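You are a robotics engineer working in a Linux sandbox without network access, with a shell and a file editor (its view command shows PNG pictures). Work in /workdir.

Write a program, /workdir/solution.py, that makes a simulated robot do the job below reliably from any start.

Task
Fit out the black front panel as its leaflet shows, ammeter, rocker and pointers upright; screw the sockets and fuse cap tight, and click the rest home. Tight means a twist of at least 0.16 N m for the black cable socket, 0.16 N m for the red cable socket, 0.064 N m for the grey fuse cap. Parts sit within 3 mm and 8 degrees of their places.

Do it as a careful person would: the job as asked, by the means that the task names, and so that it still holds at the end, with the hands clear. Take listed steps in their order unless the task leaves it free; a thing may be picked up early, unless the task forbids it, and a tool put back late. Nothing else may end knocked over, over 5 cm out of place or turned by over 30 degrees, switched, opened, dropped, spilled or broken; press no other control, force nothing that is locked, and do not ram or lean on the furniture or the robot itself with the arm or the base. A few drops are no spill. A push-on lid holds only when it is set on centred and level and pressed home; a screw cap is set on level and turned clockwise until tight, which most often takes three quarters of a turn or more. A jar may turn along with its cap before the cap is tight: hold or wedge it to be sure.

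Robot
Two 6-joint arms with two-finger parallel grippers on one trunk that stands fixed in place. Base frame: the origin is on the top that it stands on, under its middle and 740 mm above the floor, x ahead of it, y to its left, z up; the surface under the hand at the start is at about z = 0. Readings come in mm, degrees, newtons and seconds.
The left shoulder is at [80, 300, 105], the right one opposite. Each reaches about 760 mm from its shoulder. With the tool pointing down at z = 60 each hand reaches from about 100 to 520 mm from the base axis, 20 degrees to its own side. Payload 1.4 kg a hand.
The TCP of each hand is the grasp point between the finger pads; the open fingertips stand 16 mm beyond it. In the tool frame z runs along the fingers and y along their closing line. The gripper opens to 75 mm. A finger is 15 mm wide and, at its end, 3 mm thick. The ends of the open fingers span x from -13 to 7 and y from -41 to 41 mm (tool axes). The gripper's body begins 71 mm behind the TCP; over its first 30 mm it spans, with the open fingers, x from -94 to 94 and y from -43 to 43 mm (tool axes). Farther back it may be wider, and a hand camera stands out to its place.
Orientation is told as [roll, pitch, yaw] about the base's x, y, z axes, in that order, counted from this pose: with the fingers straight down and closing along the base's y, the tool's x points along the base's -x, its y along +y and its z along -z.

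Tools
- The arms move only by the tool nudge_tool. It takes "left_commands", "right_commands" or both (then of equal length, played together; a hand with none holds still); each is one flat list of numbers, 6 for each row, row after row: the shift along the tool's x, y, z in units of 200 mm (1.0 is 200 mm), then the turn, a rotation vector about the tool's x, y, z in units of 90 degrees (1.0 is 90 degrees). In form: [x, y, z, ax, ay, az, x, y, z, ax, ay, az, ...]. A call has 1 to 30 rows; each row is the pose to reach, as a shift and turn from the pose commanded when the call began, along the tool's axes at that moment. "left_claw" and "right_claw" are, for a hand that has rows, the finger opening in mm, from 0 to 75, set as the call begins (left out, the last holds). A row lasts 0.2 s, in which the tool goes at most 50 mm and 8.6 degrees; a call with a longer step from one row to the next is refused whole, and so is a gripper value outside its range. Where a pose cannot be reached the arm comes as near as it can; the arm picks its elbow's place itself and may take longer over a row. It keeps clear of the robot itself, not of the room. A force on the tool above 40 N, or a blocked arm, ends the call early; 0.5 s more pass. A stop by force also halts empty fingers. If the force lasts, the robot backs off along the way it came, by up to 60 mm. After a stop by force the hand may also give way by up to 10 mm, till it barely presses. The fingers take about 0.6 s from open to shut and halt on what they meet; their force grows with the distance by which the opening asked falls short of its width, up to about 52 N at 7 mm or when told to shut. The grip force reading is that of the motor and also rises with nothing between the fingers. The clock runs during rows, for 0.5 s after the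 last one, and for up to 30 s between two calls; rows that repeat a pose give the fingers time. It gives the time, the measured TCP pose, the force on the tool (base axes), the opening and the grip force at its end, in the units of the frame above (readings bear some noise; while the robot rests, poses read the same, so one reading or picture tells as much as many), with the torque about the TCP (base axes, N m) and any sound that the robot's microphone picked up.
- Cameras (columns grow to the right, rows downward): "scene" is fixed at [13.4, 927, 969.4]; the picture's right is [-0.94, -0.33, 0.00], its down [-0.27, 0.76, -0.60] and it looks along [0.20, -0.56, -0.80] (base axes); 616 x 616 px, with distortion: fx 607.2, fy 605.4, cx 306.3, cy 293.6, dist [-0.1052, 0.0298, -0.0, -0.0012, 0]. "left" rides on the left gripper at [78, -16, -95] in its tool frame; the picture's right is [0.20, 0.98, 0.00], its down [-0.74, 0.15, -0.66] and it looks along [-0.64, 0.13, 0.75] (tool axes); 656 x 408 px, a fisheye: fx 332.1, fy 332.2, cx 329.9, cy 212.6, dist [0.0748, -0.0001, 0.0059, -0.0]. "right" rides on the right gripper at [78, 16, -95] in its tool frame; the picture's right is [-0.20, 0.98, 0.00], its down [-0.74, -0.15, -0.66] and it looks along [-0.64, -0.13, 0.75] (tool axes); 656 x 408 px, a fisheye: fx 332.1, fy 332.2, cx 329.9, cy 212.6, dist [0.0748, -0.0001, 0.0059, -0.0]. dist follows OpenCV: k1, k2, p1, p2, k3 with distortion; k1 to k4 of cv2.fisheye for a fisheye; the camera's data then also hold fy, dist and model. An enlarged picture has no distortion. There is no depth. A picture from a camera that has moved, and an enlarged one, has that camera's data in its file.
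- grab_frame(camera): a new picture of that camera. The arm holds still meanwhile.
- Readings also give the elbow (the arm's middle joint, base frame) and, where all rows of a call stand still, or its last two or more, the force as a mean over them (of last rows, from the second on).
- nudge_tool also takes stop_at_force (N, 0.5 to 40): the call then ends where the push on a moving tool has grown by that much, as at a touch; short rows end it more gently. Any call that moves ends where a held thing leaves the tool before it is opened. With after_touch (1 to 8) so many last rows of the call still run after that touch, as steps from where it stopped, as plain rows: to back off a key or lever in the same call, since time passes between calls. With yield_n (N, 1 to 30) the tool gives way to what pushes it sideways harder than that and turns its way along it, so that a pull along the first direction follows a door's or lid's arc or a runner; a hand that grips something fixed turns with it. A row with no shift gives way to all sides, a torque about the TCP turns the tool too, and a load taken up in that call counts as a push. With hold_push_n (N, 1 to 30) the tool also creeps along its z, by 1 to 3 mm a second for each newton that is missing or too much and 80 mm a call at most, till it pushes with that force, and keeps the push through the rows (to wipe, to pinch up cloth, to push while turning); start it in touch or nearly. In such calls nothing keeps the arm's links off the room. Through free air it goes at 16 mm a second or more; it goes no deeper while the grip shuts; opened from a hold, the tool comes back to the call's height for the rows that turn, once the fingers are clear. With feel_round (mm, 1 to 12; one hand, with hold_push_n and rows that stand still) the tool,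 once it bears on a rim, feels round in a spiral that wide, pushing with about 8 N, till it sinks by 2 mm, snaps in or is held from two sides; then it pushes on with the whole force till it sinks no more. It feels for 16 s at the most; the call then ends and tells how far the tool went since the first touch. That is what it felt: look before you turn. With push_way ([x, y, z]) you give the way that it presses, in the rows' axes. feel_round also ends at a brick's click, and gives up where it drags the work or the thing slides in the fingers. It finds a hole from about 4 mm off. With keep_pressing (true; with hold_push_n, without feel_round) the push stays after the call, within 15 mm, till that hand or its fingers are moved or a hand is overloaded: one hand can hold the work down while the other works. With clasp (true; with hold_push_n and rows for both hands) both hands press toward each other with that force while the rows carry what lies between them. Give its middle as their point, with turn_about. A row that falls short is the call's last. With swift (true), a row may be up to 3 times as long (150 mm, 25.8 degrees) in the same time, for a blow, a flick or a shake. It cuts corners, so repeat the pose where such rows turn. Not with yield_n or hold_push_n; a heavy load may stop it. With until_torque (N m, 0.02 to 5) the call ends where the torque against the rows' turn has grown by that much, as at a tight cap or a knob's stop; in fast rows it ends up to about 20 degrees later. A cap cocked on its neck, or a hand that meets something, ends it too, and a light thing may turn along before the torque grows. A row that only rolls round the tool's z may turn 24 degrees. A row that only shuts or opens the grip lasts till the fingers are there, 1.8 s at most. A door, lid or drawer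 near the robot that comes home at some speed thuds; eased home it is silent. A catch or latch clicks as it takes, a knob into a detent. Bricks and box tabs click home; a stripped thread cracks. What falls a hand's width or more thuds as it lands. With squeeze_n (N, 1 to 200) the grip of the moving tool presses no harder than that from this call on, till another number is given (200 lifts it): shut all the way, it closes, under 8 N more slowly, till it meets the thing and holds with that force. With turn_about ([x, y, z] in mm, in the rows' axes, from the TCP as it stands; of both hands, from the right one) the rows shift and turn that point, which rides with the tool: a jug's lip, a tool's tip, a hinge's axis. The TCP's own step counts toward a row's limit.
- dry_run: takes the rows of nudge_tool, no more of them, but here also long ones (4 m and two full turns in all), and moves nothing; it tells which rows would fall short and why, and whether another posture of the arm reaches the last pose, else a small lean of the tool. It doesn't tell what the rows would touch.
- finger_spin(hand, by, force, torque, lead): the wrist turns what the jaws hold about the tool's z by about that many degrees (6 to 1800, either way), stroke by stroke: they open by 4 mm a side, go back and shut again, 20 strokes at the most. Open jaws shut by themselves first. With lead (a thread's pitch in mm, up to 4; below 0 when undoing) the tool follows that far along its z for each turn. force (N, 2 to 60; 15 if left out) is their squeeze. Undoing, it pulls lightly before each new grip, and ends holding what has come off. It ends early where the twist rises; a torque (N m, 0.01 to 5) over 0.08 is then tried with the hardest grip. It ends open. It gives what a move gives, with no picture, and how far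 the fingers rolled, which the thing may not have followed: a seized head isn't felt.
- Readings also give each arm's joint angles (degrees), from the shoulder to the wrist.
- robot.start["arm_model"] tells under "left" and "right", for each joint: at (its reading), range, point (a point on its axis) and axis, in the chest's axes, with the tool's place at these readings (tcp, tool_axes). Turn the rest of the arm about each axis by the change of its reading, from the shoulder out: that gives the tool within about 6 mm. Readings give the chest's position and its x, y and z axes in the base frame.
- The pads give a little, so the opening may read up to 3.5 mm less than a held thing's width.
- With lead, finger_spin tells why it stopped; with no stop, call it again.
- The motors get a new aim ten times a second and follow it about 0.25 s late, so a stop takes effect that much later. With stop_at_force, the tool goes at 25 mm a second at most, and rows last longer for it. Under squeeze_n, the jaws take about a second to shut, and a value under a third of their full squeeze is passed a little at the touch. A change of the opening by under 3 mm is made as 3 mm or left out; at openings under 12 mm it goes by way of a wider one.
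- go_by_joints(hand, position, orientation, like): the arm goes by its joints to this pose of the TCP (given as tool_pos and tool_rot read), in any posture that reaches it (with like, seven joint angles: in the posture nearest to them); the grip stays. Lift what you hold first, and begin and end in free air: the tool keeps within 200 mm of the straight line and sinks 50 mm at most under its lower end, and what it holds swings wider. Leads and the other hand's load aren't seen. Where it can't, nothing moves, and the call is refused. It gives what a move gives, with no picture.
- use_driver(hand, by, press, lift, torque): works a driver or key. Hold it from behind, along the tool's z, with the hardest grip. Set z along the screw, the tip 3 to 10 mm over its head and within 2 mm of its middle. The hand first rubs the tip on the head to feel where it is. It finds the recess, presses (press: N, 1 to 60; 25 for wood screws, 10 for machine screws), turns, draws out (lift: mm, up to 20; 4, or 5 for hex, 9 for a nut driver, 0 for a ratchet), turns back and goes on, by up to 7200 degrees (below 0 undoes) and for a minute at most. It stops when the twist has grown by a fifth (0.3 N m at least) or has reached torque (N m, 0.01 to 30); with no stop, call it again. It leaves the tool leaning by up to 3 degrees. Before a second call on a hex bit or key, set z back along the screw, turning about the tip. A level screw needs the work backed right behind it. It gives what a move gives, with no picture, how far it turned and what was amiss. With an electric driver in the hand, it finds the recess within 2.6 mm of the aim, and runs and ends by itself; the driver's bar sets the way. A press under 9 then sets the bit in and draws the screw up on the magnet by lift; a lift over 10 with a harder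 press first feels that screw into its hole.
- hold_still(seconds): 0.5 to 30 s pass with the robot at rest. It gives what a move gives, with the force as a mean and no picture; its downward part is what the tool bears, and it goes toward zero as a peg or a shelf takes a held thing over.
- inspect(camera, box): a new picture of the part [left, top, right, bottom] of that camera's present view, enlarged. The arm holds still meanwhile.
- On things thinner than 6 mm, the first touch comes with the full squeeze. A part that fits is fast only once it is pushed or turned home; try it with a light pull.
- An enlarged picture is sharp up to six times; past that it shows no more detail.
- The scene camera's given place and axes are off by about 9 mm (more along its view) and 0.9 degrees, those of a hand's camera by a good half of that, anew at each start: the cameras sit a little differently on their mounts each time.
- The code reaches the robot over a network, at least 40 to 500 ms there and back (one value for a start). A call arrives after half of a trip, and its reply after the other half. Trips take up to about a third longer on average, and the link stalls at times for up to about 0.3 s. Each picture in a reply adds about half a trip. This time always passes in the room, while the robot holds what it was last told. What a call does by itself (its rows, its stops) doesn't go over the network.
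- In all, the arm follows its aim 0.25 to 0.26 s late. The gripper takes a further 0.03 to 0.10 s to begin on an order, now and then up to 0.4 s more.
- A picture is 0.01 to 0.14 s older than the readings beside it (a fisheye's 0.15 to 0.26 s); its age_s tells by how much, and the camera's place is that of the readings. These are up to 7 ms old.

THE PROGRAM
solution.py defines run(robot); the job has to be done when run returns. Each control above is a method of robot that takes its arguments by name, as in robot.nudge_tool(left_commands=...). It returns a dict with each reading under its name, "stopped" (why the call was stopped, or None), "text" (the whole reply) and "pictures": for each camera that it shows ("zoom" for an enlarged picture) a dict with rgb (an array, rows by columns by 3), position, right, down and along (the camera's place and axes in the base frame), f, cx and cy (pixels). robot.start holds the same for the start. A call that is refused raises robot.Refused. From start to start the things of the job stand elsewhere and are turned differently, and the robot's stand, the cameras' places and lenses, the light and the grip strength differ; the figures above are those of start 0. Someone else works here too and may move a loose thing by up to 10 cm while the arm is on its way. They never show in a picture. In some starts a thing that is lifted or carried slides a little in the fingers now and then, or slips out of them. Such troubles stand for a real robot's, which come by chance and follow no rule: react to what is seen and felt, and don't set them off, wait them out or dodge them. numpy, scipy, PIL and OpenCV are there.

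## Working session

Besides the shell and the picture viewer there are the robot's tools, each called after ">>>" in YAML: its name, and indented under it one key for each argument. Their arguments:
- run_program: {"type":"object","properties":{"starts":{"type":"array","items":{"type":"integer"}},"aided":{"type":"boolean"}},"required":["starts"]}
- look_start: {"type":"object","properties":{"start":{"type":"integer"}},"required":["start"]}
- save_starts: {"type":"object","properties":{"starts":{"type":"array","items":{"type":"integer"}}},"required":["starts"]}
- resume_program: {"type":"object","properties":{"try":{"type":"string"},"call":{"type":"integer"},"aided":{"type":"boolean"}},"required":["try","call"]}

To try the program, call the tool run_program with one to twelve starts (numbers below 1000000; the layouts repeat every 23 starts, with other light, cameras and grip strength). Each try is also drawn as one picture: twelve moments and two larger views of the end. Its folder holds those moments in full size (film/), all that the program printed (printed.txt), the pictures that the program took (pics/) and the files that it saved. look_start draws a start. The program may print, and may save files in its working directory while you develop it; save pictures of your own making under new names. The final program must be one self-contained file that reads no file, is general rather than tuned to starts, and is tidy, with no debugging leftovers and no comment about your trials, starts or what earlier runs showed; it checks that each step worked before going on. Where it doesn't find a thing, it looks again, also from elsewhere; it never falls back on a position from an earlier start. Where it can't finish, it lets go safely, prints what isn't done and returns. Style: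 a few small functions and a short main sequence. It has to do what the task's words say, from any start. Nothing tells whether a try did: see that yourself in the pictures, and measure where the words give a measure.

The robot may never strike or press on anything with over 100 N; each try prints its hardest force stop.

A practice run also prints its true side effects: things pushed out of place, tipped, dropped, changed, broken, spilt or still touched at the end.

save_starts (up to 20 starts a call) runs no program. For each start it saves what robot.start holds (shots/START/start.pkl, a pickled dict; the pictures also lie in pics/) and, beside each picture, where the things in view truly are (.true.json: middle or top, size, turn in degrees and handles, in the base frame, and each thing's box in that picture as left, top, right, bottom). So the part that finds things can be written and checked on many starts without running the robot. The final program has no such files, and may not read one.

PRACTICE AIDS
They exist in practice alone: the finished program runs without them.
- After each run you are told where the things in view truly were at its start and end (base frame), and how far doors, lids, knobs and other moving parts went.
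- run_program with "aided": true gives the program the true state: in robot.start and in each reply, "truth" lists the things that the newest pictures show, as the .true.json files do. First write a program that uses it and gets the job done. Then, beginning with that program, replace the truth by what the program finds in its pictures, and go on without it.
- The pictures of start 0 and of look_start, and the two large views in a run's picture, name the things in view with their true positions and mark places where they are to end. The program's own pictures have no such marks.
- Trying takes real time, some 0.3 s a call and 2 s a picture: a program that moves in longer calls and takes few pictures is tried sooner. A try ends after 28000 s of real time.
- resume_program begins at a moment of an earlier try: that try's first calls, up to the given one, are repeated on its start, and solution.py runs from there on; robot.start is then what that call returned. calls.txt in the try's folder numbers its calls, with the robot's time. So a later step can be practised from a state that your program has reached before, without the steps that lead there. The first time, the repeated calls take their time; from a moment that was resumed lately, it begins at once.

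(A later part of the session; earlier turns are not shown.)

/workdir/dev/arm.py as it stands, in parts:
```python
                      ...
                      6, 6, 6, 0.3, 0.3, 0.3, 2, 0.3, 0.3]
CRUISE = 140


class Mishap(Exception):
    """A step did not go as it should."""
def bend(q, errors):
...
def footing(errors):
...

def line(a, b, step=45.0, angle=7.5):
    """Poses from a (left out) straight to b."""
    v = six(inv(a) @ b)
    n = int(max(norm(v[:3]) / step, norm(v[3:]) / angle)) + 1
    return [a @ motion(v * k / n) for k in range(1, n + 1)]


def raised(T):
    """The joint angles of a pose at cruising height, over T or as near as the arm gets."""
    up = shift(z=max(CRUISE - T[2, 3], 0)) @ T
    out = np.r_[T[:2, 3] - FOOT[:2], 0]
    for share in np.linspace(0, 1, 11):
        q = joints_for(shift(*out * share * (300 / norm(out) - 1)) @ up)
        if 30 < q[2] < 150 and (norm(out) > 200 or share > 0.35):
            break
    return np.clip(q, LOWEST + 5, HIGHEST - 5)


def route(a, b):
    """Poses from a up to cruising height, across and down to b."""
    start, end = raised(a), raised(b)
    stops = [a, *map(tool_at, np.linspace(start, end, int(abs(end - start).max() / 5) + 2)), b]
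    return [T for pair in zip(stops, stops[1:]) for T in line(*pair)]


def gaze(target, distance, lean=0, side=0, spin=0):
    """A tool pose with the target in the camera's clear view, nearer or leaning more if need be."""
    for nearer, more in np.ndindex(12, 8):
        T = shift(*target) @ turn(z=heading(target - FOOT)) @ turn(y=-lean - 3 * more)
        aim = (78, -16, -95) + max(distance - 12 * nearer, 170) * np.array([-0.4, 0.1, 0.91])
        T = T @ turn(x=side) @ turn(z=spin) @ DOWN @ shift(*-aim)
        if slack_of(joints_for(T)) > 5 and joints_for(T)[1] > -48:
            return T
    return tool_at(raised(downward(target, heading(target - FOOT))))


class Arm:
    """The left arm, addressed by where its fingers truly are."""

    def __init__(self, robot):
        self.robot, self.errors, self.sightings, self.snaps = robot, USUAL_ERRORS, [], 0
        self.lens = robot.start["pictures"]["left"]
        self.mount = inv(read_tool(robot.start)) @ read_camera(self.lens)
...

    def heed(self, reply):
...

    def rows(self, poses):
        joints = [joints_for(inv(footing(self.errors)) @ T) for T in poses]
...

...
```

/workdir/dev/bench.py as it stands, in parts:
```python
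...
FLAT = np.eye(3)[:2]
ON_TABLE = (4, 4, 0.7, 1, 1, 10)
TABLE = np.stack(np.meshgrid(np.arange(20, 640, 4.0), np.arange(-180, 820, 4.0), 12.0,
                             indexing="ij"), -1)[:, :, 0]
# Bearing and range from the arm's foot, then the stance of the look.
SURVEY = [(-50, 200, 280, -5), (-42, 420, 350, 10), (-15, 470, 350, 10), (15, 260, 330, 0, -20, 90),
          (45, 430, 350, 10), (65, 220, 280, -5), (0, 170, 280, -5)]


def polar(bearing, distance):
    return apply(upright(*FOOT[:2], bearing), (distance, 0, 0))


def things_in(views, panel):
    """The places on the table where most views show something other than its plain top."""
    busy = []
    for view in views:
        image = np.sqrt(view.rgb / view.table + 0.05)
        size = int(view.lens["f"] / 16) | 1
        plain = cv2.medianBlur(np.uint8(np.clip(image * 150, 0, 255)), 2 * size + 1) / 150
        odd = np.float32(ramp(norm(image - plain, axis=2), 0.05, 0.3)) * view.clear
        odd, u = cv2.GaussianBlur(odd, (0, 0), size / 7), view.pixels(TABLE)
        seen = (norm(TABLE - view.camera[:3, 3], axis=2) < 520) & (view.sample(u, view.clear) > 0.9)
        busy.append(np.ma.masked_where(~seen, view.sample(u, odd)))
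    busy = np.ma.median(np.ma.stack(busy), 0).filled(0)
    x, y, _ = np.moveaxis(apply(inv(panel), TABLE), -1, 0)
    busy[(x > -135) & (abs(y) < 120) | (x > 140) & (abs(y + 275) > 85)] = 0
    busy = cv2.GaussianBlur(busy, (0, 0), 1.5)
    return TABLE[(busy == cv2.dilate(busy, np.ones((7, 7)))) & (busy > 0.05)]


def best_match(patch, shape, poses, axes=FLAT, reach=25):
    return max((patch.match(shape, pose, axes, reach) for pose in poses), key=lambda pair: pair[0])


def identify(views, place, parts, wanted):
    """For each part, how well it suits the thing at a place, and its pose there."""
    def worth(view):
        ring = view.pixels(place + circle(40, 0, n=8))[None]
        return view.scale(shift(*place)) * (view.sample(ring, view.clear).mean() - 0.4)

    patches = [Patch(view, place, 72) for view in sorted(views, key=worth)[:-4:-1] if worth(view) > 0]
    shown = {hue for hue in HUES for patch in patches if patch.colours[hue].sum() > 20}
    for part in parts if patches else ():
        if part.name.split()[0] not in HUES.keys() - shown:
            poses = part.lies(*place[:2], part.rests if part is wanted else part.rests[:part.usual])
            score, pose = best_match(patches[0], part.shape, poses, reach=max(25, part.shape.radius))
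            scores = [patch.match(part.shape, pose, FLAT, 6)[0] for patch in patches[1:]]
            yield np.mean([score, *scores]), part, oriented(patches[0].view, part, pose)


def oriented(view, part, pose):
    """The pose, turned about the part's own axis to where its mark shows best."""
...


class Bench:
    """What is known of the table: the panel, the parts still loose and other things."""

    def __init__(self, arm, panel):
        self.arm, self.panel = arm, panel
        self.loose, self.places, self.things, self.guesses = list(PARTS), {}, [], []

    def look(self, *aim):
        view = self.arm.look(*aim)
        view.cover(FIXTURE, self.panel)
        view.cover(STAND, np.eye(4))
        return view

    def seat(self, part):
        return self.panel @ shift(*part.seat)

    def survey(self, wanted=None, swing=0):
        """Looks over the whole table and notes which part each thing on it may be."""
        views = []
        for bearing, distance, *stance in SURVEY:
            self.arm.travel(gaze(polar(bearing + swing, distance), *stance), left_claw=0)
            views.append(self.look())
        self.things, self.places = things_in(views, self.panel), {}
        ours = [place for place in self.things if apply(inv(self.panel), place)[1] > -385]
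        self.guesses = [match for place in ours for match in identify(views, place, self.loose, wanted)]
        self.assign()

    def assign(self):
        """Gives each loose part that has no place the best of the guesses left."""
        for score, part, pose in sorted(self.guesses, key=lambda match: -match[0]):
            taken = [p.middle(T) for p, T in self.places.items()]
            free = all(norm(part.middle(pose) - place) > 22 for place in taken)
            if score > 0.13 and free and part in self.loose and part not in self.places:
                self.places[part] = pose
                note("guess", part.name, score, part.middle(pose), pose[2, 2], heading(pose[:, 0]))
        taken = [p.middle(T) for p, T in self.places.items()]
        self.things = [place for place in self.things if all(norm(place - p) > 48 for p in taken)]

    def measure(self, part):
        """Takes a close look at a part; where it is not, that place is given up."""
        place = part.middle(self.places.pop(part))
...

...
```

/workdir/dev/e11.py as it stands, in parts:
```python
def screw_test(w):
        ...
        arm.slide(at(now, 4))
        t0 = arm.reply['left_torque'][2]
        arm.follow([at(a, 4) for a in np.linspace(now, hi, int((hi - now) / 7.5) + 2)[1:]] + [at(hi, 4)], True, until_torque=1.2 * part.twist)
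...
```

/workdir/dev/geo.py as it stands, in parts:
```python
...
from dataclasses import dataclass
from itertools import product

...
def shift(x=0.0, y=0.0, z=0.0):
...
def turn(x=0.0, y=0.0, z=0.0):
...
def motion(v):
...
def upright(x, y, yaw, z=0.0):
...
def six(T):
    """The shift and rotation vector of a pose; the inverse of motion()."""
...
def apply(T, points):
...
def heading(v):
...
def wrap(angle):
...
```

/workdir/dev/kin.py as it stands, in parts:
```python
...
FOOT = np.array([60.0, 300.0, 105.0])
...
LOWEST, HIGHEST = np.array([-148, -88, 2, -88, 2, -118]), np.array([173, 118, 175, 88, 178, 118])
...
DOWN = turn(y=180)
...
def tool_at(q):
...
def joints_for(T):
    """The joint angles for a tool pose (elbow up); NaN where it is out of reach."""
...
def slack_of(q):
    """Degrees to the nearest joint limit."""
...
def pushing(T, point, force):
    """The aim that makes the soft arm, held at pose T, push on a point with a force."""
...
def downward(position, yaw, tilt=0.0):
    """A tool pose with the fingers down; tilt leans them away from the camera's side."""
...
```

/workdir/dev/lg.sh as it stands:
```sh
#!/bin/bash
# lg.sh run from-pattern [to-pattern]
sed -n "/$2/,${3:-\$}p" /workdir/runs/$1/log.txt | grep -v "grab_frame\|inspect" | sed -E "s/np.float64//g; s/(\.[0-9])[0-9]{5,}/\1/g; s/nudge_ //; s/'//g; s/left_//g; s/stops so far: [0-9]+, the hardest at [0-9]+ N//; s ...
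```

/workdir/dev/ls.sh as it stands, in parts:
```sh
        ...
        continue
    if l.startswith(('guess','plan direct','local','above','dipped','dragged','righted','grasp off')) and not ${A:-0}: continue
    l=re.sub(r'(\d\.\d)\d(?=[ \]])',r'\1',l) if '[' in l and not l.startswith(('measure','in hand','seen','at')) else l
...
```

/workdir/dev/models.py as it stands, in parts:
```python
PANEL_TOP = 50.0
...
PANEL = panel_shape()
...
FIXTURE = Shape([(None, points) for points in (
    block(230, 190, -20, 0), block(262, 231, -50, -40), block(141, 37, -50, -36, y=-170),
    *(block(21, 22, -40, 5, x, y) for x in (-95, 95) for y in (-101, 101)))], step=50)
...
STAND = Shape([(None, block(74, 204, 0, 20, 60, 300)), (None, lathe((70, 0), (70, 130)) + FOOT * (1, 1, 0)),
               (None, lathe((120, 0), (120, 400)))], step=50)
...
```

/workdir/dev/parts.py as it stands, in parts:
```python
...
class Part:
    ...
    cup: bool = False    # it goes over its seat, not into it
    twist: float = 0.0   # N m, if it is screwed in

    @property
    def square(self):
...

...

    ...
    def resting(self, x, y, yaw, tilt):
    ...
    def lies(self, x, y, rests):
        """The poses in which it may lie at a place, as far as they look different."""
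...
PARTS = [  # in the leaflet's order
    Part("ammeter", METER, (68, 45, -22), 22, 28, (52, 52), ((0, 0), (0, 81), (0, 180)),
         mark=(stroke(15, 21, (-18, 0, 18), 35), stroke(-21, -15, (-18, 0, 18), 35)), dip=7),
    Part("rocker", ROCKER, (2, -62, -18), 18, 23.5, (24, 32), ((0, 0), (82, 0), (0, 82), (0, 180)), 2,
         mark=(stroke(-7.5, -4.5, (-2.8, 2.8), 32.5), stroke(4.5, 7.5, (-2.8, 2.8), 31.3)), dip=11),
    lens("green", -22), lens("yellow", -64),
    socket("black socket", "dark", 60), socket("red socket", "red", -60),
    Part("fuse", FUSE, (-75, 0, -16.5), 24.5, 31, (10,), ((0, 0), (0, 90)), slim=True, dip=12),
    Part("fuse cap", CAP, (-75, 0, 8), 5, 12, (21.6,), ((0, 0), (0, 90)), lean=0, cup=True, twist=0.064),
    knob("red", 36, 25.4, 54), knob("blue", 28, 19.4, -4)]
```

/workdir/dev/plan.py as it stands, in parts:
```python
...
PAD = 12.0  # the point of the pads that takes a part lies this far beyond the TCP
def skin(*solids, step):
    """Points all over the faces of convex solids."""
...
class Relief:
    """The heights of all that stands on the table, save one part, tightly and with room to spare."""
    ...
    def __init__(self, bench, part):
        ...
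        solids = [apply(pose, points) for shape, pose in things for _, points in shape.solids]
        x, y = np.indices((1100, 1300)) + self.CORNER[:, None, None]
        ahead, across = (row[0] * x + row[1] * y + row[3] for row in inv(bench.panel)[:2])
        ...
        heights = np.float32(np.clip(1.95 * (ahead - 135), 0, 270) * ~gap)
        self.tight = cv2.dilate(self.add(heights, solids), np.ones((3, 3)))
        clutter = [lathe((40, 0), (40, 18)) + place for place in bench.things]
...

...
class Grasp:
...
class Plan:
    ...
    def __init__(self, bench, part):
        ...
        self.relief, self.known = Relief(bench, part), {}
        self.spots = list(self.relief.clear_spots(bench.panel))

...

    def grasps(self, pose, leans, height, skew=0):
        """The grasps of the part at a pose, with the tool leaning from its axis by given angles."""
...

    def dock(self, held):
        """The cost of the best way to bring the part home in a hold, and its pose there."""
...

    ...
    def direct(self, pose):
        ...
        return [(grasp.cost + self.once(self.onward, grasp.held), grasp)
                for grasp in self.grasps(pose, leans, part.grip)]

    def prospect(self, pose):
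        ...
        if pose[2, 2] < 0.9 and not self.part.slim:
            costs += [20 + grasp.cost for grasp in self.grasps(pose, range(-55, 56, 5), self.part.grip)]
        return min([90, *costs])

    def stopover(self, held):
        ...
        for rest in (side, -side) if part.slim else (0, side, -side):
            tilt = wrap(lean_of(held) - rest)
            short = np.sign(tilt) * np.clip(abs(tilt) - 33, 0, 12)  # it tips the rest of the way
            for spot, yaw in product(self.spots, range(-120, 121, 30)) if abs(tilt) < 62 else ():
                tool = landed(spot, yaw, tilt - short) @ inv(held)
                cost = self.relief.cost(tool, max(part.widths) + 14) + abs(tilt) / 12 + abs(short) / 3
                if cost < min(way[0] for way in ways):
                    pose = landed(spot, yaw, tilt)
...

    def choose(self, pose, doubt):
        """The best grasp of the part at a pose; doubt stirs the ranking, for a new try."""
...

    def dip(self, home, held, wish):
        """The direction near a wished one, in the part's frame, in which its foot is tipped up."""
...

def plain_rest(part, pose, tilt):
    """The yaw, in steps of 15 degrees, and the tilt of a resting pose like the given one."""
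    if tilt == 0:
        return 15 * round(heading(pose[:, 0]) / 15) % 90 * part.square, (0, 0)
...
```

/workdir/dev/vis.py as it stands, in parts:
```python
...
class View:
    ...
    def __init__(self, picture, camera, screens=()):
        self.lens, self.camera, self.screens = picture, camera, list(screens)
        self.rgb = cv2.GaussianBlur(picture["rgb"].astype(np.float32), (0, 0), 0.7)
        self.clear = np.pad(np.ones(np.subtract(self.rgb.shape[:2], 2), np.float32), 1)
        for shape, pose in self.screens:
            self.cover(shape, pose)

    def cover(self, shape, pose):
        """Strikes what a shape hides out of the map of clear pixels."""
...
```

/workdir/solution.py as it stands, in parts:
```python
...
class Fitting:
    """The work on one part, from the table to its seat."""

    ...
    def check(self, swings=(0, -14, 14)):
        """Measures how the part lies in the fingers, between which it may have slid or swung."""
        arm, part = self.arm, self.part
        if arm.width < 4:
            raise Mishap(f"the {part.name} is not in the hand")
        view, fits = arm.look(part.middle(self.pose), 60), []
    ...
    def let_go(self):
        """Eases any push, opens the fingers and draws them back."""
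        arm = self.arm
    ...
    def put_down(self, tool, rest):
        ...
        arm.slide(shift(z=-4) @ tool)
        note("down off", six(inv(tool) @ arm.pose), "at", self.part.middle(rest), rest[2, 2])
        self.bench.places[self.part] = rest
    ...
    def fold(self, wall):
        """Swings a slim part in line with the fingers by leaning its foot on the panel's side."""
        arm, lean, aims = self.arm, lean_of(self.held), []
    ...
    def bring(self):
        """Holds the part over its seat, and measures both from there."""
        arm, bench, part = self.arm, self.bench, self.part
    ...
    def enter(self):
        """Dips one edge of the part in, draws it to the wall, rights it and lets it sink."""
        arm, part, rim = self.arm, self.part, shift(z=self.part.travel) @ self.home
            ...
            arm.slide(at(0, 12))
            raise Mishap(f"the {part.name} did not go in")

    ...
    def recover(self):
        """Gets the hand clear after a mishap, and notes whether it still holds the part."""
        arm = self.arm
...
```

View /workdir/tmp/m.png

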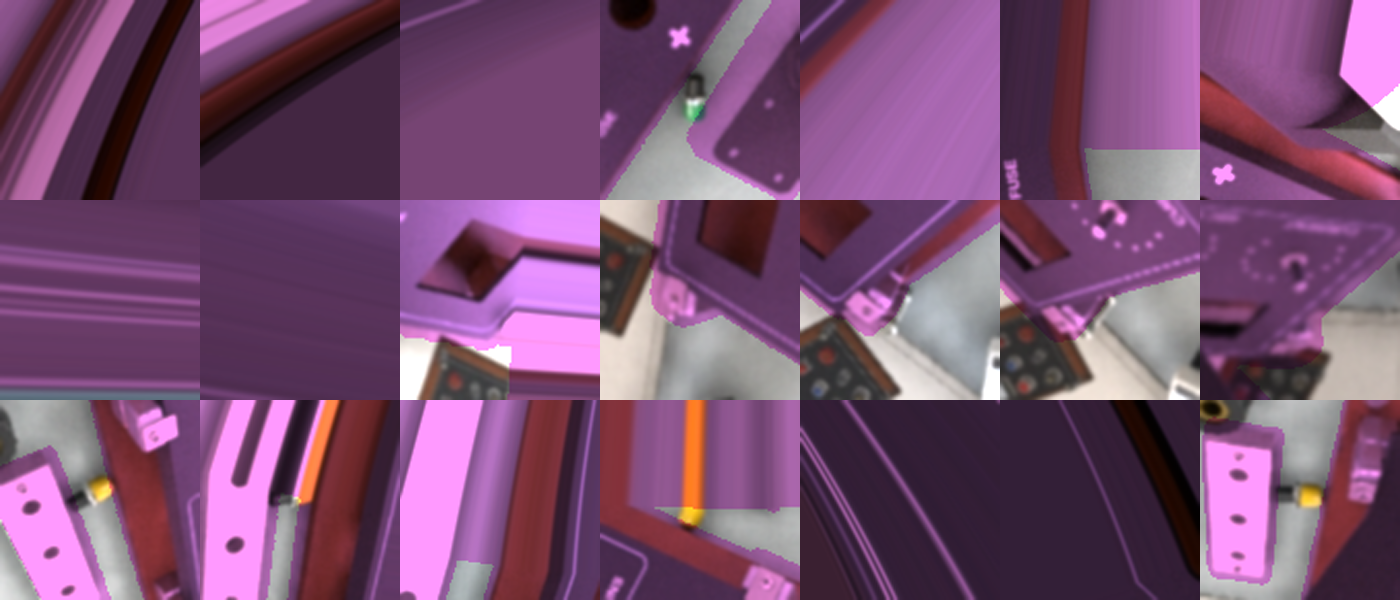

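```bash
cd /workdir; dev/lg.sh 022_start17 "^.*confirm" "/MISHAP/" | head -6 | cut -c1-200; cat > tmp/l1.py <<'E'
exec(open('/workdir/tmp/s1.py').read().split("if __name__")[0])
SLOPE=1.95
def find_leaflet(views, panel):
    rim = [(s / SLOPE, side * 210, s, 0, -side, 0) for side in (1, -1) for s in range(6, 150, 6)]
    rim += [(0, y, 0, 0.46, 0, 0.89) for y in range(-200, 201, 16)]
    edge, inward = np.hsplit(np.array(rim, float), 2)
    poses = [panel @ upright(x, y, yaw, -PANEL_TOP) for x in range(129, 166, 3) for y in range(-45, 121, 3) for yaw in range(-4, 5)]
    points = np.array([apply(T, np.vstack([edge + 3 * inward, edge - 3 * inward])) for T in poses])
    score = 0
    for view in views:
        u = view.pixels(points)
        inside, outside = np.hsplit(np.log(view.sample(u).min(2) + 5), 2)
        seen = np.minimum(*np.hsplit(view.sample(u, view.clear), 2))
        white = ramp(inside - np.log(view.table.min()), -0.4, -0.1)
        score += (seen * white * np.clip(inside - outside, -0.05, 0.15)).sum(1)
    return poses[np.argmax(score)], score.max()
for run in RUNS:
    V,P,tr=survey_of(run);V=cover(V[-7:],P);t0=time.time();k=int(run.split('start')[1])
    L,s=find_leaflet(V,P);t=LAY[k]['panel leaflet'];d=LAY[k].get('drive leaflet')
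    T=upright(*(t['centre'][:2]-PAN[k]),t['yaw']+90)@shift(-96.5)
    print(run,six(inv(P)@L)[[0,1,5]],six(T)[[0,1,5]],round(s,1),round(time.time()-t0,1),d and (upright(*(d['centre'][:2]-PAN[k]),d['yaw']+90)@shift(-96.5,210))[:2,3].round())
E
python3 tmp/l1.py
```

```text
confirm [0.51 0.67 0.55] [-0.59 -0.41 -0.06] 0.49 0.67
#36 2 t 92.6 [520.0 120.7 30.6] F [4.2 -1.2 -0.1] Tz -0.03 w 29.6 0.1 
MISHAP the hand is held up
confirm [0.04 0.22 0.62] [-0.4 -0.44 -0.04] 0.47 0.65
#42 2 t 107.2 [522.1 119.5 35.7] F [-3.7 0.9 -0.4] Tz -0.01 w 30.0 0.0 
#43 2 t 108.5 [522.1 118.7 40.3] F [-1.9 0.2 -0.5] Tz 0.03 w 30.0 0.1 
021_start0 [150.  12.  -3.] [146.63  13.05  -3.  ] 21.7 1.1 [ 158. -365.]
021_start1 [159. 102.   0.] [153.5 100.    0. ] 18.7 1.0 [ 158. -365.]
021_start15 [141.  48.  -0.] [136.51  46.32   1.  ] 25.6 1.0 [ 158. -365.]Traceback (most recent call last):
  File "/workdir/tmp/l1.py", line 19, in <module>
    L,s=find_leaflet(V,P);t=LAY[k]['panel leaflet'];d=LAY[k].get('drive leaflet')
                            ~~~~~~^^^^^^^^^^^^^^^^^
KeyError: 'panel leaflet'
```

```bash
cd /workdir; sed -i "s/t=LAY\[k\]\['panel leaflet'\]/t=tr.get('panel leaflet') or LAY[k]['panel leaflet']/" tmp/l1.py; python3 tmp/l1.py | tail -15
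```

```text
021_start2 [156.  51.   2.] [149.51  52.32   1.  ] 18.5 1.0 [ 158. -365.]
021_start3 [150. -27.  -1.] [146.56 -24.63  -2.  ] 18.0 1.0 [ 158. -365.]
021_start4 [147.  21.  -2.] [144.63  24.05  -3.  ] 27.8 1.0 [ 158. -365.]
021_start7 [147. -18.  -0.] [141.51 -16.32  -1.  ] 18.4 1.0 [ 158. -365.]
021_start8 [144.  15.   1.] [140.51  12.32   1.  ] 27.6 0.9 [ 158. -365.]
022_start10 [153.  45.   2.] [147.51  46.32   1.  ] 27.0 1.0 [ 158. -365.]
022_start11 [162.  15.   0.] [157.5  15.    0. ] 16.0 1.0 None
022_start12 [150.  21.   2.] [145.56  21.63   2.  ] 16.5 1.0 [ 158. -365.]
022_start13 [138.  18.   2.] [134.56  16.63   2.  ] 28.5 0.9 [ 158. -365.]
022_start14 [156.  66.   0.] [151.5  64.    0. ] 20.0 0.9 [ 158. -365.]
022_start16 [162.  15.  -0.] [157.5  15.    0. ] 19.1 0.9 [ 158. -365.]
022_start17 [153.  30.   0.] [148.51  30.68  -1.  ] 20.4 0.9 [ 158. -365.]
022_start20 [138. -27.   1.] [137.51 -24.32  -1.  ] 23.6 0.9 [ 158. -365.]
022_start4 [144.  24.  -3.] [144.63  24.05  -3.  ] 30.2 0.9 [ 158. -365.]
022_start9 [162.  15.  -0.] [157.5  15.    0. ] 19.9 0.9 [ 158. -365.]
```

```bash
cd /workdir; mkdir -p dev/v2; cp dev/*.py dev/v2/; python3 - <<'E'
import re
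def sub(f,a,b,n=1):
    s=open(f).read(); assert a in s,(f,a[:50]); open(f,'w').write(s.replace(a,b,n))
def between(f,a,b,new):
    s=open(f).read(); i=s.index(a); j=s.index(b,i) if b else len(s); open(f,'w').write(s[:i]+new+s[j:])
A='dev/arm.py'
sub('dev/geo.py','from itertools import product','from itertools import groupby, product')
between(A,'def line(','class Arm:','''def line(a, b, step=45.0, angle=7.5):
    """Poses from a (left out) straight to b."""
    v = six(inv(a) @ b)
    n = int(max(norm(v[:3]) / step, norm(v[3:]) / angle)) + 1
    return [a @ motion(v * k / n) for k in range(1, n + 1)]


def path(stops, *steps):
    return [T for a, b in zip(stops, stops[1:]) for T in line(a, b, *steps)]


def raised(T, fence=np.inf):
    """The joint angles of a pose at cruising height, over T or as near as reach and a fence allow."""
    up = shift(z=max(CRUISE - T[2, 3], 0)) @ T
    out = np.r_[T[:2, 3] - FOOT[:2], 0]
    for share in np.linspace(0, 1, 11):
        pose = shift(*out * share * (300 / norm(out) - 1)) @ up
        q = joints_for(pose)
        if 30 < q[2] < 150 and pose[0, 3] < fence and (norm(out) > 200 or share > 0.35):
            break
    return np.clip(q, LOWEST + 5, HIGHEST - 5)


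def gaze(target, distance, lean=0, side=0, spin=0):
    """A tool pose with the target in the camera's clear view, nearer or leaning more if need be."""
    for nearer, more in np.ndindex(12, 8):
        T = shift(*target) @ turn(z=heading(target - FOOT)) @ turn(y=-lean - 3 * more)
        aim = CAMERA + max(distance - 12 * nearer, 170) * np.array([-0.4, 0.1, 0.91])
        T = T @ turn(x=side) @ turn(z=spin) @ DOWN @ shift(*-aim)
        q = joints_for(T)
        if slack_of(q) > 5 and q[1] > -48 and q[2] > 20:
            return T
    return tool_at(raised(downward(target, heading(target - FOOT))))


''')
sub(A,'CRUISE = 140\n','CAMERA = np.array([78, -16, -95])\nCRUISE = 140\nROW = np.array([200, 200, 200, 90, 90, 90])\n')
sub(A,'''        self.lens = robot.start''','''        self.fence = np.inf  # the hand cruises on the near side of this x
        self.lens = robot.start''')
between(A,'    def rows(','    def look(','''    def orders(self, poses):
        """The poses to ask for so that the tool truly gets to the given ones."""
        joints = [joints_for(inv(footing(self.errors)) @ T) for T in poses]
        joints = [np.clip(q - bend(q, self.errors), LOWEST + 1, HIGHEST - 1) for q in joints]
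        return [tool_at(q) for q in joints if np.isfinite(q).all()]

    def rows(self, orders):
        return np.ravel([six(inv(self.sent) @ T) / ROW for T in orders]).tolist()

    def follow(self, poses, touching=False, **options):
        """Runs through poses and tells whether it stopped early, as asked.

        In touch the soft arm lags behind its aim, which is then kept."""
        orders = self.orders(poses)
        while orders:
            steps = path([self.sent, *orders], 49, 8.5)
            steps, orders = steps[:30], steps[30:]
            try:
                stop = self.heed(self.robot.nudge_tool(left_commands=self.rows(steps), **options))["stopped"]
            except self.robot.Refused as refusal:
                raise Mishap(refusal) from refusal
            if stop and "asked" in stop:
                return True
            if stop:
                raise Mishap(stop)
            if touching:
                self.sent = steps[-1]
        return False

    def slide(self, *stops, step=5, **options):
        """Goes slowly through poses, in touch with something."""
        self.follow(path([self.aim, *stops], step, 3) + [stops[-1]], True, **options)

    def grip(self, opening, **options):
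        self.follow([self.aim] * 3, True, left_claw=float(min(opening, 75)), **options)

    def move(self, goal, within=np.inf):
        """Goes straight to a pose, then trims what the soft joints leave over."""
        for limit in (16, 10, 10):
            self.follow(line(self.aim, goal, 25) + [goal])
            gap = norm(self.pose[:3, 3] - goal[:3, 3])
            if gap < within:
                return
            if gap > limit:
                raise Mishap("the hand is held up")

    def travel(self, goal, **options):
        """Goes up to cruising height, across and down to a pose."""
        start, end = raised(self.aim, self.fence), raised(goal, self.fence)
        across = map(tool_at, np.linspace(start, end, int(abs(end - start).max() / 5) + 2))
        self.follow(path([self.aim, *across, goal]) + [goal], **options)

    def can_reach(self, *poses):
        """Asks the robot about poses near its own body, which it would stop short of."""
        if all(norm(T[:2, 3] - FOOT[:2]) > 230 and norm(T[:2, 3]) > 260 for T in poses):
            return True
        rows = self.rows(self.orders(poses))
        return bool(rows) and "fall short" not in self.robot.dry_run(left_commands=rows)["text"]

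''')

B='dev/bench.py'
between(B,'# Bearing and range','def things_in','''# Bearing and range from the arm's foot, then the stance of the look.
SURVEY = [(-50, 200, 280, -5), (-42, 420, 350, 10), (-15, 470, 350, 10), (15, 260, 330, 0, -20, 90),
          (45, 430, 350, 10), (65, 220, 280, -5), (0, 170, 280, -5)]
LEAFLET_SLOPE = 1.95


def outlooks(panel, swing):
    """The tool poses for a survey: over the open table, and along the panel's two sides."""
    poses = [gaze(apply(upright(*FOOT[:2], bearing + swing), (out, 0, 0)), *stance)
             for bearing, out, *stance in SURVEY]
    for place, side in ((3, -1), (5, 1)):
        target = apply(panel, (30, 140 * side, -PANEL_TOP))
        poses.insert(place, gaze(target, 300, 0, 0, swing - 12 * side - heading(target - FOOT)))
    return poses


def find_leaflet(views, panel):
    """The middle of the foot of the white leaflet behind the panel, from the light inside its rim."""
    rim = [(up / LEAFLET_SLOPE, 210 * side, up, 0, -side, 0) for side in (1, -1) for up in range(6, 150, 6)]
    rim += [(0, y, 0, 0.46, 0, 0.89) for y in range(-200, 201, 16)]
    edge, inward = np.hsplit(np.array(rim), 2)
    poses = [panel @ upright(*place, -PANEL_TOP)
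             for place in product(range(129, 170, 3), range(-60, 121, 3), range(-4, 5))]
    points = np.array([apply(T, np.vstack([edge + 3 * inward, edge - 3 * inward])) for T in poses])
    score = 0
    for view in views:
        u = view.pixels(points)
        inside, outside = np.hsplit(np.log((view.sample(u).min(2) + 5) / view.table.min()), 2)
        seen = np.minimum(*np.hsplit(view.sample(u, view.clear), 2))
        score += (seen * ramp(inside, -0.4, -0.1) * np.clip(inside - outside, -0.05, 0.15)).sum(1)
    return poses[np.argmax(score)]


''')
sub(B,'''def things_in(views, panel):''','''def things_in(views, panel, leaflet):''')
sub(B,'''    x, y, _ = np.moveaxis(apply(inv(panel), TABLE), -1, 0)
    busy[(x > -135) & (abs(y) < 120) | (x > 140) & (abs(y + 275) > 85)] = 0
''','''    x, y, _ = np.moveaxis(apply(inv(panel), TABLE), -1, 0)
    busy[(abs(x) < 133) & (abs(y) < 117) | (leaflet_heights(TABLE, panel, leaflet) > 0)] = 0
''')
sub(B,'''def things_in(''','''def leaflet_heights(points, panel, leaflet):
    """How high the panel's leaflet, and that of the next station, stand over places on the table."""
    ours, theirs = (apply(inv(T), points) for T in (leaflet, panel @ shift(160, -575)))
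    return np.maximum(*(np.clip(LEAFLET_SLOPE * (p[..., 0] + 6), 0, 270) * (abs(p[..., 1]) < 215)
                        for p in (ours, theirs)))


def things_in(''')
between(B,'def identify(','def oriented','''def identify(views, place, parts, wanted):
    """For each part, how well it suits the thing at a place, and its pose there."""
    def worth(view):
        rings = view.pixels(place + lathe((12, 0), (40, 0)))[None]
        return view.scale(shift(*place)) * (view.sample(rings, view.clear).mean() - 0.3)

    patches = [Patch(view, place, 72) for view in sorted(views, key=worth)[:-4:-1] if worth(view) > 0]
    shown = {hue for hue in HUES for patch in patches if patch.colours[hue].sum() > 20}
    for part in parts if patches else ():
        if part.name.split()[0] not in HUES.keys() - shown:
            poses = part.lies(*place[:2], part.rests if part is wanted else part.rests[:part.usual])
            score, pose = best_match(patches[0], part.shape, poses, reach=max(25, part.shape.radius))
            scores = [patch.match(part.shape, pose, FLAT, 6)[0] for patch in patches[1:]]
            yield np.mean([score, *scores]), part, oriented(patches[0].view, part, pose)


''')
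between(B,'class Bench','    def assign','''class Bench:
    """What is known of the table: the panel, the leaflet, the parts still loose and other things."""

    def __init__(self, arm, panel):
        self.arm, self.panel, self.leaflet = arm, panel, None
        self.loose, self.places, self.things, self.guesses = list(PARTS), {}, [], []
        arm.fence = panel[0, 3] + 115

    def look(self, *aim):
        view = self.arm.look(*aim)
        view.screen(FIXTURE, self.panel)
        view.cover(STAND, np.eye(4))
        return view

    def seat(self, part):
        return self.panel @ shift(*part.seat)

    def hides(self, eye, points):
        """For each point, whether the panel or the rack stands between it and an eye."""
        back = inv(self.panel)
        return FIXTURE.hits(apply(back, eye), apply(back, points)).min(0) < 1

    def possible(self, match):
        """Whether a match puts its part on the open table."""
        middle = match[1].middle(match[2]) * (1, 1, 0)
        return not self.hides(middle + (0, 0, 99), [middle + (0, 0, 1)]).any()

    def survey(self, wanted=None, swing=0):
        """Looks over the whole table and notes which part each thing on it may be."""
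        views = []
        for pose in outlooks(self.panel, swing):
            self.arm.travel(pose, left_claw=0)
            views.append(self.look())
        self.leaflet = find_leaflet(views, self.panel)
        note("leaflet", six(inv(self.panel) @ self.leaflet))
        self.things, self.places = things_in(views, self.panel, self.leaflet), {}
        ours = [place for place in self.things if apply(inv(self.panel), place)[1] > -385]
        self.guesses = [match for place in ours for match in identify(views, place, self.loose, wanted)
                        if self.possible(match)]
        self.assign()

''')
between(B,'    def measure',None,'''    def vantage(self, part):
        """The tool pose from which a part shows best."""
        pose, relief = self.places[part], Relief(self, part)
        corners = apply(pose, part.shape.corners * (1.3, 1.3, 1)) + (0, 0, 2)
        poses = [gaze(part.middle(pose), 230, 0, side, spin) for side, spin in
                 ((0, 0), (0, 45), (0, -45), (18, 0), (-18, 0), (0, 90), (0, -90))]
        return min(poses, key=lambda T: min(relief.cost(T, 75), 99) + 3 * abs(T[2, 1])
                   + 40 * self.hides(apply(T, CAMERA), corners).mean())

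    def measure(self, part):
        """Takes a close look at a part; where it is not, that place is given up."""
        self.arm.travel(self.vantage(part), left_claw=75)
        place = part.middle(self.places.pop(part))
        self.guesses = [(score, p, T) for score, p, T in self.guesses
                        if p is not part or norm(p.middle(T) - place) > 25]
        view = self.look(place, 60)
        found = sorted(filter(self.possible, identify([view], place, self.loose, part)), key=lambda match: -match[0])
        note("measure", part.name, [(p.name, round(float(s), 2)) for s, p, _ in found[:3]])
        for score, seen, pose in found:
            if seen is part and score > max(0.25, 0.85 * found[0][0]):
                pose, support = fit(view, part.shape, pose, ON_TABLE)
                note("  at", apply(inv(self.panel), part.middle(pose)), "low", apply(pose, part.shape.corners)[:, 2].min(), "tilt", pose[2, 2], "yaw", heading(oriented(view, part, pose)[:, 0]), support)
                show(view, part.shape, oriented(view, part, pose), part)
                if support > 0.2:
                    self.places[part] = oriented(view, part, pose)
        return part in self.places

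    def confirm(self, part):
        """The pose of a part, seen from just over it if it shows; it must not have moved much."""
        pose = self.places[part]
        view = self.look(part.middle(pose), 60)
        note("shows", view.shows(apply(pose, part.shape.corners)).mean())
        if view.shows(apply(pose, part.shape.corners)).mean() < 0.45:
            return pose
        score, pose = Patch(view, part.middle(pose), 72).match(part.shape, pose, FLAT, 12)
        pose, support = fit(view, part.shape, pose, ON_TABLE)
        note("confirm", part.middle(pose) - part.middle(self.places[part]), six(inv(self.places[part]) @ pose)[3:], score, support)
        show(view, part.shape, pose, part)
        if score < 0.15 or support < 0.2:
            raise Mishap(f"the {part.name} is not where it was")
        self.places[part] = pose
        return pose

    def find(self, part):
        """Looks at the places where a part may be, and over the whole table when they run out."""
        for swing in (None, 0, 12, -12):
            if swing is not None:
                self.survey(part, swing)
            for _ in range(3):
                if part in self.places and self.measure(part):
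                    return self.places[part]
                self.assign()
        raise Mishap(f"the {part.name} is not to be found")
''')
V='dev/vis.py'
sub(V,'''        self.lens, self.camera, self.screens = picture, camera, list(screens)''','''        self.lens, self.camera, self.screens = picture, camera, []''')
sub(V,'''        for shape, pose in self.screens:
            self.cover(shape, pose)

''','''        for shape, pose in screens:
            self.screen(shape, pose)

    def screen(self, shape, pose):
        self.screens.append((shape, pose))
        self.cover(shape, pose)

''')

P='dev/plan.py'
between(P,'        x, y = np.indices((1100','        self.tight =','''        cells = np.moveaxis(np.mgrid[:1100, :1300, :1], 0, -1)[:, :, 0] + (*self.CORNER, 0)
        heights = np.float32(leaflet_heights(cells, bench.panel, bench.leaflet))
''')
between(P,'    def grasps(','    def dock(','''    def grasps(self, pose, leans, place, skew=0, up=0):
        """The grasps of the part at a pose by a place on it, leaning from that place's z by given angles.

        With skew the fingers come turned and straighten the part; up takes it that much higher."""
        part, pad = self.part, (pose @ place)[:3, 3]
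        skewed = shift(*pad) @ turn(z=skew) @ shift(*-pad) @ pose
        for spin in range(0, 360, 90 if part.square else 15):
            for lean in leans if abs((pose @ place @ turn(z=spin))[2, 1]) < 0.12 else ():
                tool = shift(z=up) @ skewed @ place @ inv(hold(0, spin, lean))
                if tool[2, 2] < -0.62:
                    cost, opening = self.room(tool, pose)
                    if cost < np.inf:
                        cost += 0.3 * abs(skew) + 1.5 * up + 7 * np.arccos(min(-tool[2, 2], 1))
                        yield Grasp(tool, inv(tool) @ skewed, opening, cost)

    def room(self, tool, pose):
        """The cost and the opening with which the fingers can get round the part at a pose."""
        x, y, z = apply(inv(tool) @ pose, self.skin).T
        between = (z < 17) & (x < 9) & (x > 0.88 * z - 21)
        width = 2 * abs(y[between]).max(initial=0)
        if width > 70 or z[between].min(initial=16) > 10:
            return np.inf, 0
        best = np.inf, 0
        for spare in (4, 8, 14):
            opening = min(width + spare, 75)
            cost = self.relief.cost(tool, opening) + 24 / spare
            if cost == np.inf:
                break
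            best = min(best, (cost, opening))
        return best if best[0] < np.inf and self.relief.cost(hover(tool), best[1]) < np.inf else (np.inf, 0)

''')
sub(P,'''        self.spots = list(''','''        self.skin = skin(*(points for _, points in part.shape.solids), step=3)
        self.spots = list(''')
sub(P,'self.grasps(pose, leans, part.grip)]','self.grasps(pose, leans, shift(z=part.grip))]')
sub(P,'''            costs += [20 + grasp.cost for grasp in self.grasps(pose, range(-55, 56, 5), self.part.grip)]''',
 '''            grasps = self.grasps(pose, range(-55, 56, 5), shift(z=self.part.grip))
            costs += [20 + grasp.cost for grasp in grasps]''')
sub(P,'''            tilt = wrap(lean_of(held) - rest)
''','''            tilt = wrap(lean_of(held) - rest) if abs(held[1, 2]) < 0.7 else 0
''')
sub(P,'''                cost = self.relief.cost(tool, max(part.widths) + 14) + abs(tilt) / 12 + abs(short) / 3
''','''                cost = self.relief.cost(shift(z=5) @ tool, max(part.widths) + 14) + abs(tilt) / 12 + abs(short) / 3
''')
between(P,'    def choose(','    def dip(','''    def detours(self, pose):
        """The cost and the grasp of each way to take the part from a pose and set it down elsewhere."""
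        part, lying = self.part, pose[2, 2] < 0.9
        middle = shift(z=part.height / 2)
        places = [(0, shift(z=part.grip)), (6, middle)]
        if lying and part.slim:
            places += [(10, shift(z=4)), (8, middle @ turn(x=90))]
        skews = (0, -15, 15, -30, 30) if part.square or lying else (0,)
        ups = (0, 4, 8) if part.square or not lying else (0,)
        ways = [(extra + grasp.cost, grasp) for (extra, place), skew, up in product(places, skews, ups)
                for grasp in self.grasps(pose, range(-180, 180, 5 if skew == up == 0 else 10), place, skew, up)]
        return [(cost + self.once(self.stopover, grasp.held)[0], grasp)
                for cost, grasp in sorted(ways, key=lambda way: way[0])[:60]]

    def choose(self, pose, doubt):
        """The best grasp of the part at a pose; doubt stirs the ranking, for a new try."""
        stir, ways = np.random.default_rng(doubt), []
        for limit, more in ((22, self.direct), (np.inf, self.detours)):
            ways = sorted(ways + more(pose), key=lambda way: way[0] + 2 * doubt * stir.random())
            for cost, grasp in ways[:40]:
                if cost < limit and self.arm.can_reach(grasp.tool):
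                    note("plan", cost, grasp.cost, "lean", lean_of(grasp.held), "tilt", np.degrees(np.arcsin(-grasp.tool[2, 0])), "pad", apply(inv(grasp.held), (0, 0, PAD)), "open", grasp.opening, "direct" if self.onward(grasp.held) < np.inf else "detour")
                    return grasp
        raise Mishap(f"there is no room to take the {self.part.name}")

''')
sub(P,'''

def plain_rest''','''
    def arc(self, opening):
        """The tool's poses, clockwise, through the widest turn that it can give the part in its seat."""
        pad = apply(self.seat, (0, 0, self.part.grip + 2))
        poses = [downward(pad, heading(pad - FOOT) - yaw) @ shift(z=-PAD) for yaw in range(-112, 113, 8)]
        arcs = groupby(poses, lambda T: self.relief.cost(T, opening) < np.inf and self.arm.can_reach(T))
        return max((list(arc) for free, arc in arcs if free), key=len, default=poses[-5:])


def plain_rest''')
sub('dev/parts.py','''CAP, (-75, 0, 8), 5, 12, (21.6,), ((0, 0), (0, 90)), lean=0, cup=True, twist=0.064)''','''CAP, (-75, 0, 8), 14, 12, (21.6,), ((0, 0), (0, 90)), lean=0, dip=6, cup=True, twist=0.064)''')
sub('dev/parts.py','''    twist: float = 0.0   # N m, if it is screwed in
''','''    twist: float = 0.0   # N m, if it is screwed in
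    catch: bool = True   # it clicks when it is pressed home
''')
sub('dev/parts.py','((0, 0), (0, 90)), slim=True, dip=12)','((0, 0), (0, 90)), slim=True, dip=12, catch=False)')
E
cat > dev/job.py <<'E'
# ---------------------------------------------------------------- handling the parts

FIRM, LOOSE = 40, 14  # squeezes: one that holds a part fast, one that lets it swing


class Fitting:
    """The work on one part, from the table to its seat."""

    def __init__(self, bench, part):
        self.bench, self.arm, self.part = bench, bench.arm, part
        self.held, self.seated, self.misses, self.snaps = None, False, 0, bench.arm.snaps
        self.home, self.fix = bench.seat(part), np.eye(4)  # fix: from the plan to what is seen at the seat

    @property
    def pose(self):
        return self.arm.pose @ self.held

    def take(self):
        arm, bench, part = self.arm, self.bench, self.part
        seen = bench.find(part)
        grasp = Plan(bench, part).choose(seen, self.misses)
        arm.travel(hover(grasp.tool), left_claw=grasp.opening)
        tool = bench.confirm(part) @ inv(seen) @ grasp.tool
        arm.move(tool @ shift(z=-22), 2.5)
        arm.move(tool, 1.5)
        off = inv(arm.pose) @ tool
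        note("grasp off", six(inv(off)))
        arm.grip(0, squeeze_n=FIRM)
        self.held = shift(off[0, 3], 0, off[2, 3]) @ grasp.held
        arm.move(hover(tool))
        self.check()

    def check(self, swings=(0, -14, 14)):
        """Measures how the part lies in the fingers, between which it may have slid or swung."""
        arm, part = self.arm, self.part
        if arm.width < 4:
            raise Mishap(f"the {part.name} is not in the hand")
        view, fits = arm.look(part.middle(self.pose), 60), []
        for swing, out in product(swings, (0, 5)):
            start = arm.pose @ shift(z=out) @ swung(self.held, swing)
            pose, support = fit(view, part.shape, start, (2, 2, 2, 2, 4, 2), arm.pose, (3, 2, 1.3, 0.8, 0.5, 0.4))
            fits.append((support + 0.04 * (not fits), pose))
        support, pose = max(fits, key=lambda pair: pair[0])
        pose = oriented(view, part, pose)
        note("in hand", six(inv(self.pose) @ pose), support, "lean", lean_of(inv(arm.pose) @ pose), "pad", apply(inv(pose) @ arm.pose, (0, 0, PAD)))
        show(view, part.shape, pose, part)
        if support > 0.25:
            self.held = inv(arm.pose) @ pose

    def let_go(self):
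        """Eases any push, opens the fingers and draws them back."""
        arm = self.arm
        arm.slide(arm.pose)
        arm.grip(arm.width + 12)
        self.held = None
        arm.move(hover(arm.pose))

    def put_down(self):
        arm = self.arm
        _, tool, rest = Plan(self.bench, self.part).stopover(self.held)
        if tool is None:
            raise Mishap(f"there is no room to set the {self.part.name} down")
        arm.travel(shift(z=20) @ tool)
        arm.move(shift(z=7) @ tool, 2)
        arm.slide(shift(z=-4) @ tool)
        note("down off", six(inv(tool) @ arm.pose), "at", self.part.middle(rest), rest[2, 2])
        self.bench.places[self.part] = rest
        self.let_go()

    def fold(self, wall):
        """Swings a slim part in line with the fingers by leaning its foot on the panel's side."""
        arm, part, lean, aims = self.arm, self.part, lean_of(self.held), []
        arm.travel(folding(part, wall, lean, 0, 20))
        arm.move(folding(part, wall, lean, 0, 8), 2)
        for share, push in ((0, 1), (0, 5), (0.25, 6), (0.5, 6), (0.75, 6), (1, 5)):
            tool = folding(part, wall, lean, share)
            force = wall[:3, :3] @ (-push, 0, 0.4 * push * (1 - share))
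            aims.append(pushing(tool, apply(tool, (0, 0, PAD)), force))
        arm.slide(*aims, squeeze_n=LOOSE)
        note("folded", apply(inv(wall) @ arm.pose, (0, 0, PAD)), np.degrees(np.arcsin(-arm.pose[2, 0])))
        arm.slide(folding(part, wall, lean, 1, 25), step=12, squeeze_n=FIRM)
        self.held = swung(self.held, -lean)
        self.check(np.arange(0, lean + 5, 12))

    def bring(self, plan):
        """Holds the part over its seat, and measures both from there."""
        arm, bench, part = self.arm, self.bench, self.part
        _, home = plan.dock(self.held)
        arm.travel(shift(z=part.travel + 14) @ home @ inv(self.held))
        self.check()
        view = arm.look()
        view.screen(part.shape, self.pose)
        panel, support = fit(view, PANEL, bench.panel, (2, 2, 2, 0.5, 0.5, 0.5), reaches=(3, 2, 1.5, 1, 0.5, 0.5))
        note("local", apply(inv(bench.panel) @ panel, part.seat) - part.seat, six(inv(bench.panel) @ panel)[3:], support)
        self.fix = panel @ inv(bench.panel)
        self.home = self.fix @ home

    def enter(self, plan):
        """Dips one edge of the part in, draws it to the wall, rights it and lets it sink."""
        arm, part, rim = self.arm, self.part, shift(z=self.part.travel) @ self.home
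        angle = plan.dip(self.home, self.held, 137 * self.misses)
        way = (rim @ turn(z=angle))[:3, 0] * (-1 if part.cup else 1)
        aside, pull = (5.0, 4.0) if part.square else (1.0, 1.8) if part.cup else (2.0, 1.8)

        def at(out, up, tilt=0, twist=0, down=0, drag=0):
            pose = shift(*way * out) @ shift(z=up) @ rim @ turn(z=twist) @ tipped(angle, tilt)
            return pushing(pose @ inv(self.held), pose[:3, 3], (0, 0, -down) - drag * way)

        def height():
            return (self.pose - rim)[2, 3]

        arm.move(at(aside, 9, part.dip), 1.0)
        note("above", angle, six(inv(rim) @ self.pose))
        arm.slide(at(aside, -5, part.dip))
        note("dipped", angle, six(inv(rim) @ self.pose))
        up = height()
        arm.slide(at(aside, up, part.dip, down=2.5), at(0, up, part.dip, down=2.5, drag=pull),
                  at(0, up - 2, down=3, drag=pull),
                  *(at(0, up - 3, -1, twist, 3.5, 0.7 * pull) for twist in (2.5, -2.5, 0)))
        note("wiggled", angle, six(inv(rim) @ self.pose))
        for _ in range(4):
            up = height()
            arm.slide(*(at(0, up - 3, 0, twist, 4) for twist in (1.5, -1.5, 0)))
            note("sunk", angle, six(inv(rim) @ self.pose))
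            if up - height() < 2 or height() < 4 - part.travel:
                break
        arm.slide(at(0, height(), down=1))
        note("eased", angle, six(inv(rim) @ self.pose))
        if height() > -part.travel / 2:
            arm.slide(at(0, 12))
            raise Mishap(f"the {part.name} did not go in")
        self.seated = True
        self.bench.places.pop(part, None)
        self.let_go()

    def press(self):
        """Presses the part with the shut fingers, harder each time; tells whether it is home."""
        arm, tool = self.arm, self.fix @ Plan(self.bench, self.part).press(self.misses)
        top = apply(self.home, (0, 0, self.part.height))
        arm.travel(shift(z=22) @ tool, left_claw=0)
        arm.move(shift(z=12) @ tool, 1.5)
        arm.slide(shift(z=-6) @ tool)
        note("touch", six(inv(tool) @ arm.pose))
        touch, forces = shift(z=(arm.pose - tool)[2, 3]) @ tool, [2]
        for force in (20, 27, 34):
            forces = [*np.arange(forces[-1], force, 1.5), force, force]
            arm.follow([pushing(touch, top, (0, 0, -f)) for f in forces], True)
            note("pressed", force, six(inv(tool) @ arm.pose))
            if arm.snaps > self.snaps:
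                break
        arm.follow([pushing(touch, top, (0, 0, -f)) for f in np.arange(force, 0, -5)] + [shift(z=12) @ touch], True)
        arm.move(hover(tool))
        return arm.snaps > self.snaps or not self.part.catch and self.sits()

    def screw(self):
        """Turns the part clockwise, stroke by stroke; tells whether it got tight."""
        arm, part, opening = self.arm, self.part, self.part.widths[0] + 14
        arc = [self.fix @ T for T in Plan(self.bench, part).arc(opening)]
        note("arc", len(arc))
        arm.travel(hover(arc[0]), left_claw=opening)
        arm.move(arc[0] @ shift(z=-18), 2)
        for _ in range(160 // len(arc) + 2):
            arm.move(arc[0], 1.5)
            arm.grip(0, squeeze_n=20)
            if abs(arm.width - part.widths[0]) > 4:
                break
            stiff = arm.follow([pushing(T, T[:3, 3], (0, 0, -4)) for T in arc], True, until_torque=1.2 * part.twist)
            k = np.argmin([norm(T - arm.pose[:, :] * (1, 1, 1, 0) - T * (0, 0, 0, 1)) for T in arc])
            note("stroke", k, stiff, six(inv(arc[k]) @ arm.pose))
            if stiff and k < len(arc) - 2 and self.snug():
                self.let_go()
                return True
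            arm.slide(arm.pose)
            arm.grip(opening)
            arm.follow(arc[k::-1])
        self.let_go()
        return False

    def snug(self):
        """Turns on in small steps; tells whether the twist rose clear of the asked one and of friction."""
        arm, start = self.arm, self.arm.pose
        arm.grip(0, squeeze_n=200)
        for angle in np.arange(3, 26, 1.5):
            arm.follow([pushing(start @ turn(z=angle), start[:3, 3], (0, 0, -4))] * 2, True)
            if arm.reply["left_torque"][2] > 1.6 * self.part.twist + 0.16:
                note("snug", angle, six(inv(start) @ arm.pose)[5], arm.reply["left_torque"][2])
                return True
        return False

    def sits(self):
        """Looks whether the part is in its seat."""
        arm, part = self.arm, self.part
        arm.travel(gaze(part.middle(self.home), 190), left_claw=75)
        view = arm.look(part.middle(self.home), 50)
        view.screens.append((PANEL, self.fix @ self.bench.panel))
        pose, support = fit(view, part.shape, self.home, (1, 1, 3, 2, 2, 3), reaches=(3, 2, 1, 0.5, 0.4))
        note("seen", six(inv(self.home) @ pose), support)
        show(view, part.shape, pose, part)
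        return support > 0.3

    def advance(self):
        """Takes the next step; tells whether the part is home and fast."""
        part = self.part
        if self.seated:
            if self.screw() if part.twist else self.press():
                return True
            self.seated = self.sits()
            raise Mishap(f"the {part.name} is not fast")
        if self.held is None:
            self.take()
        plan = Plan(self.bench, part)
        if plan.onward(self.held) >= plan.stopover(self.held)[0] or self.misses == 4:
            self.put_down()
        elif plan.askew(self.held):
            self.fold(plan.wall(self.held)[1])
        else:
            self.bring(plan)
            if not plan.askew(self.held):
                self.enter(plan)
        return False

    def recover(self):
        """Gets the hand clear after a mishap, and notes whether it still holds the part."""
        arm = self.arm
        self.misses += 1
        if self.seated:
            self.held = None
            arm.grip(arm.width + 12)
        arm.follow([shift(z=up) @ arm.pose for up in (10, 25, 25, 25)])
        if self.held is not None and arm.width < 4:
            self.bench.places[self.part] = self.part.resting(*self.part.middle(self.pose)[:2], 0, (0, 0))
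            self.held = None
E
```

```text
(no output)
```

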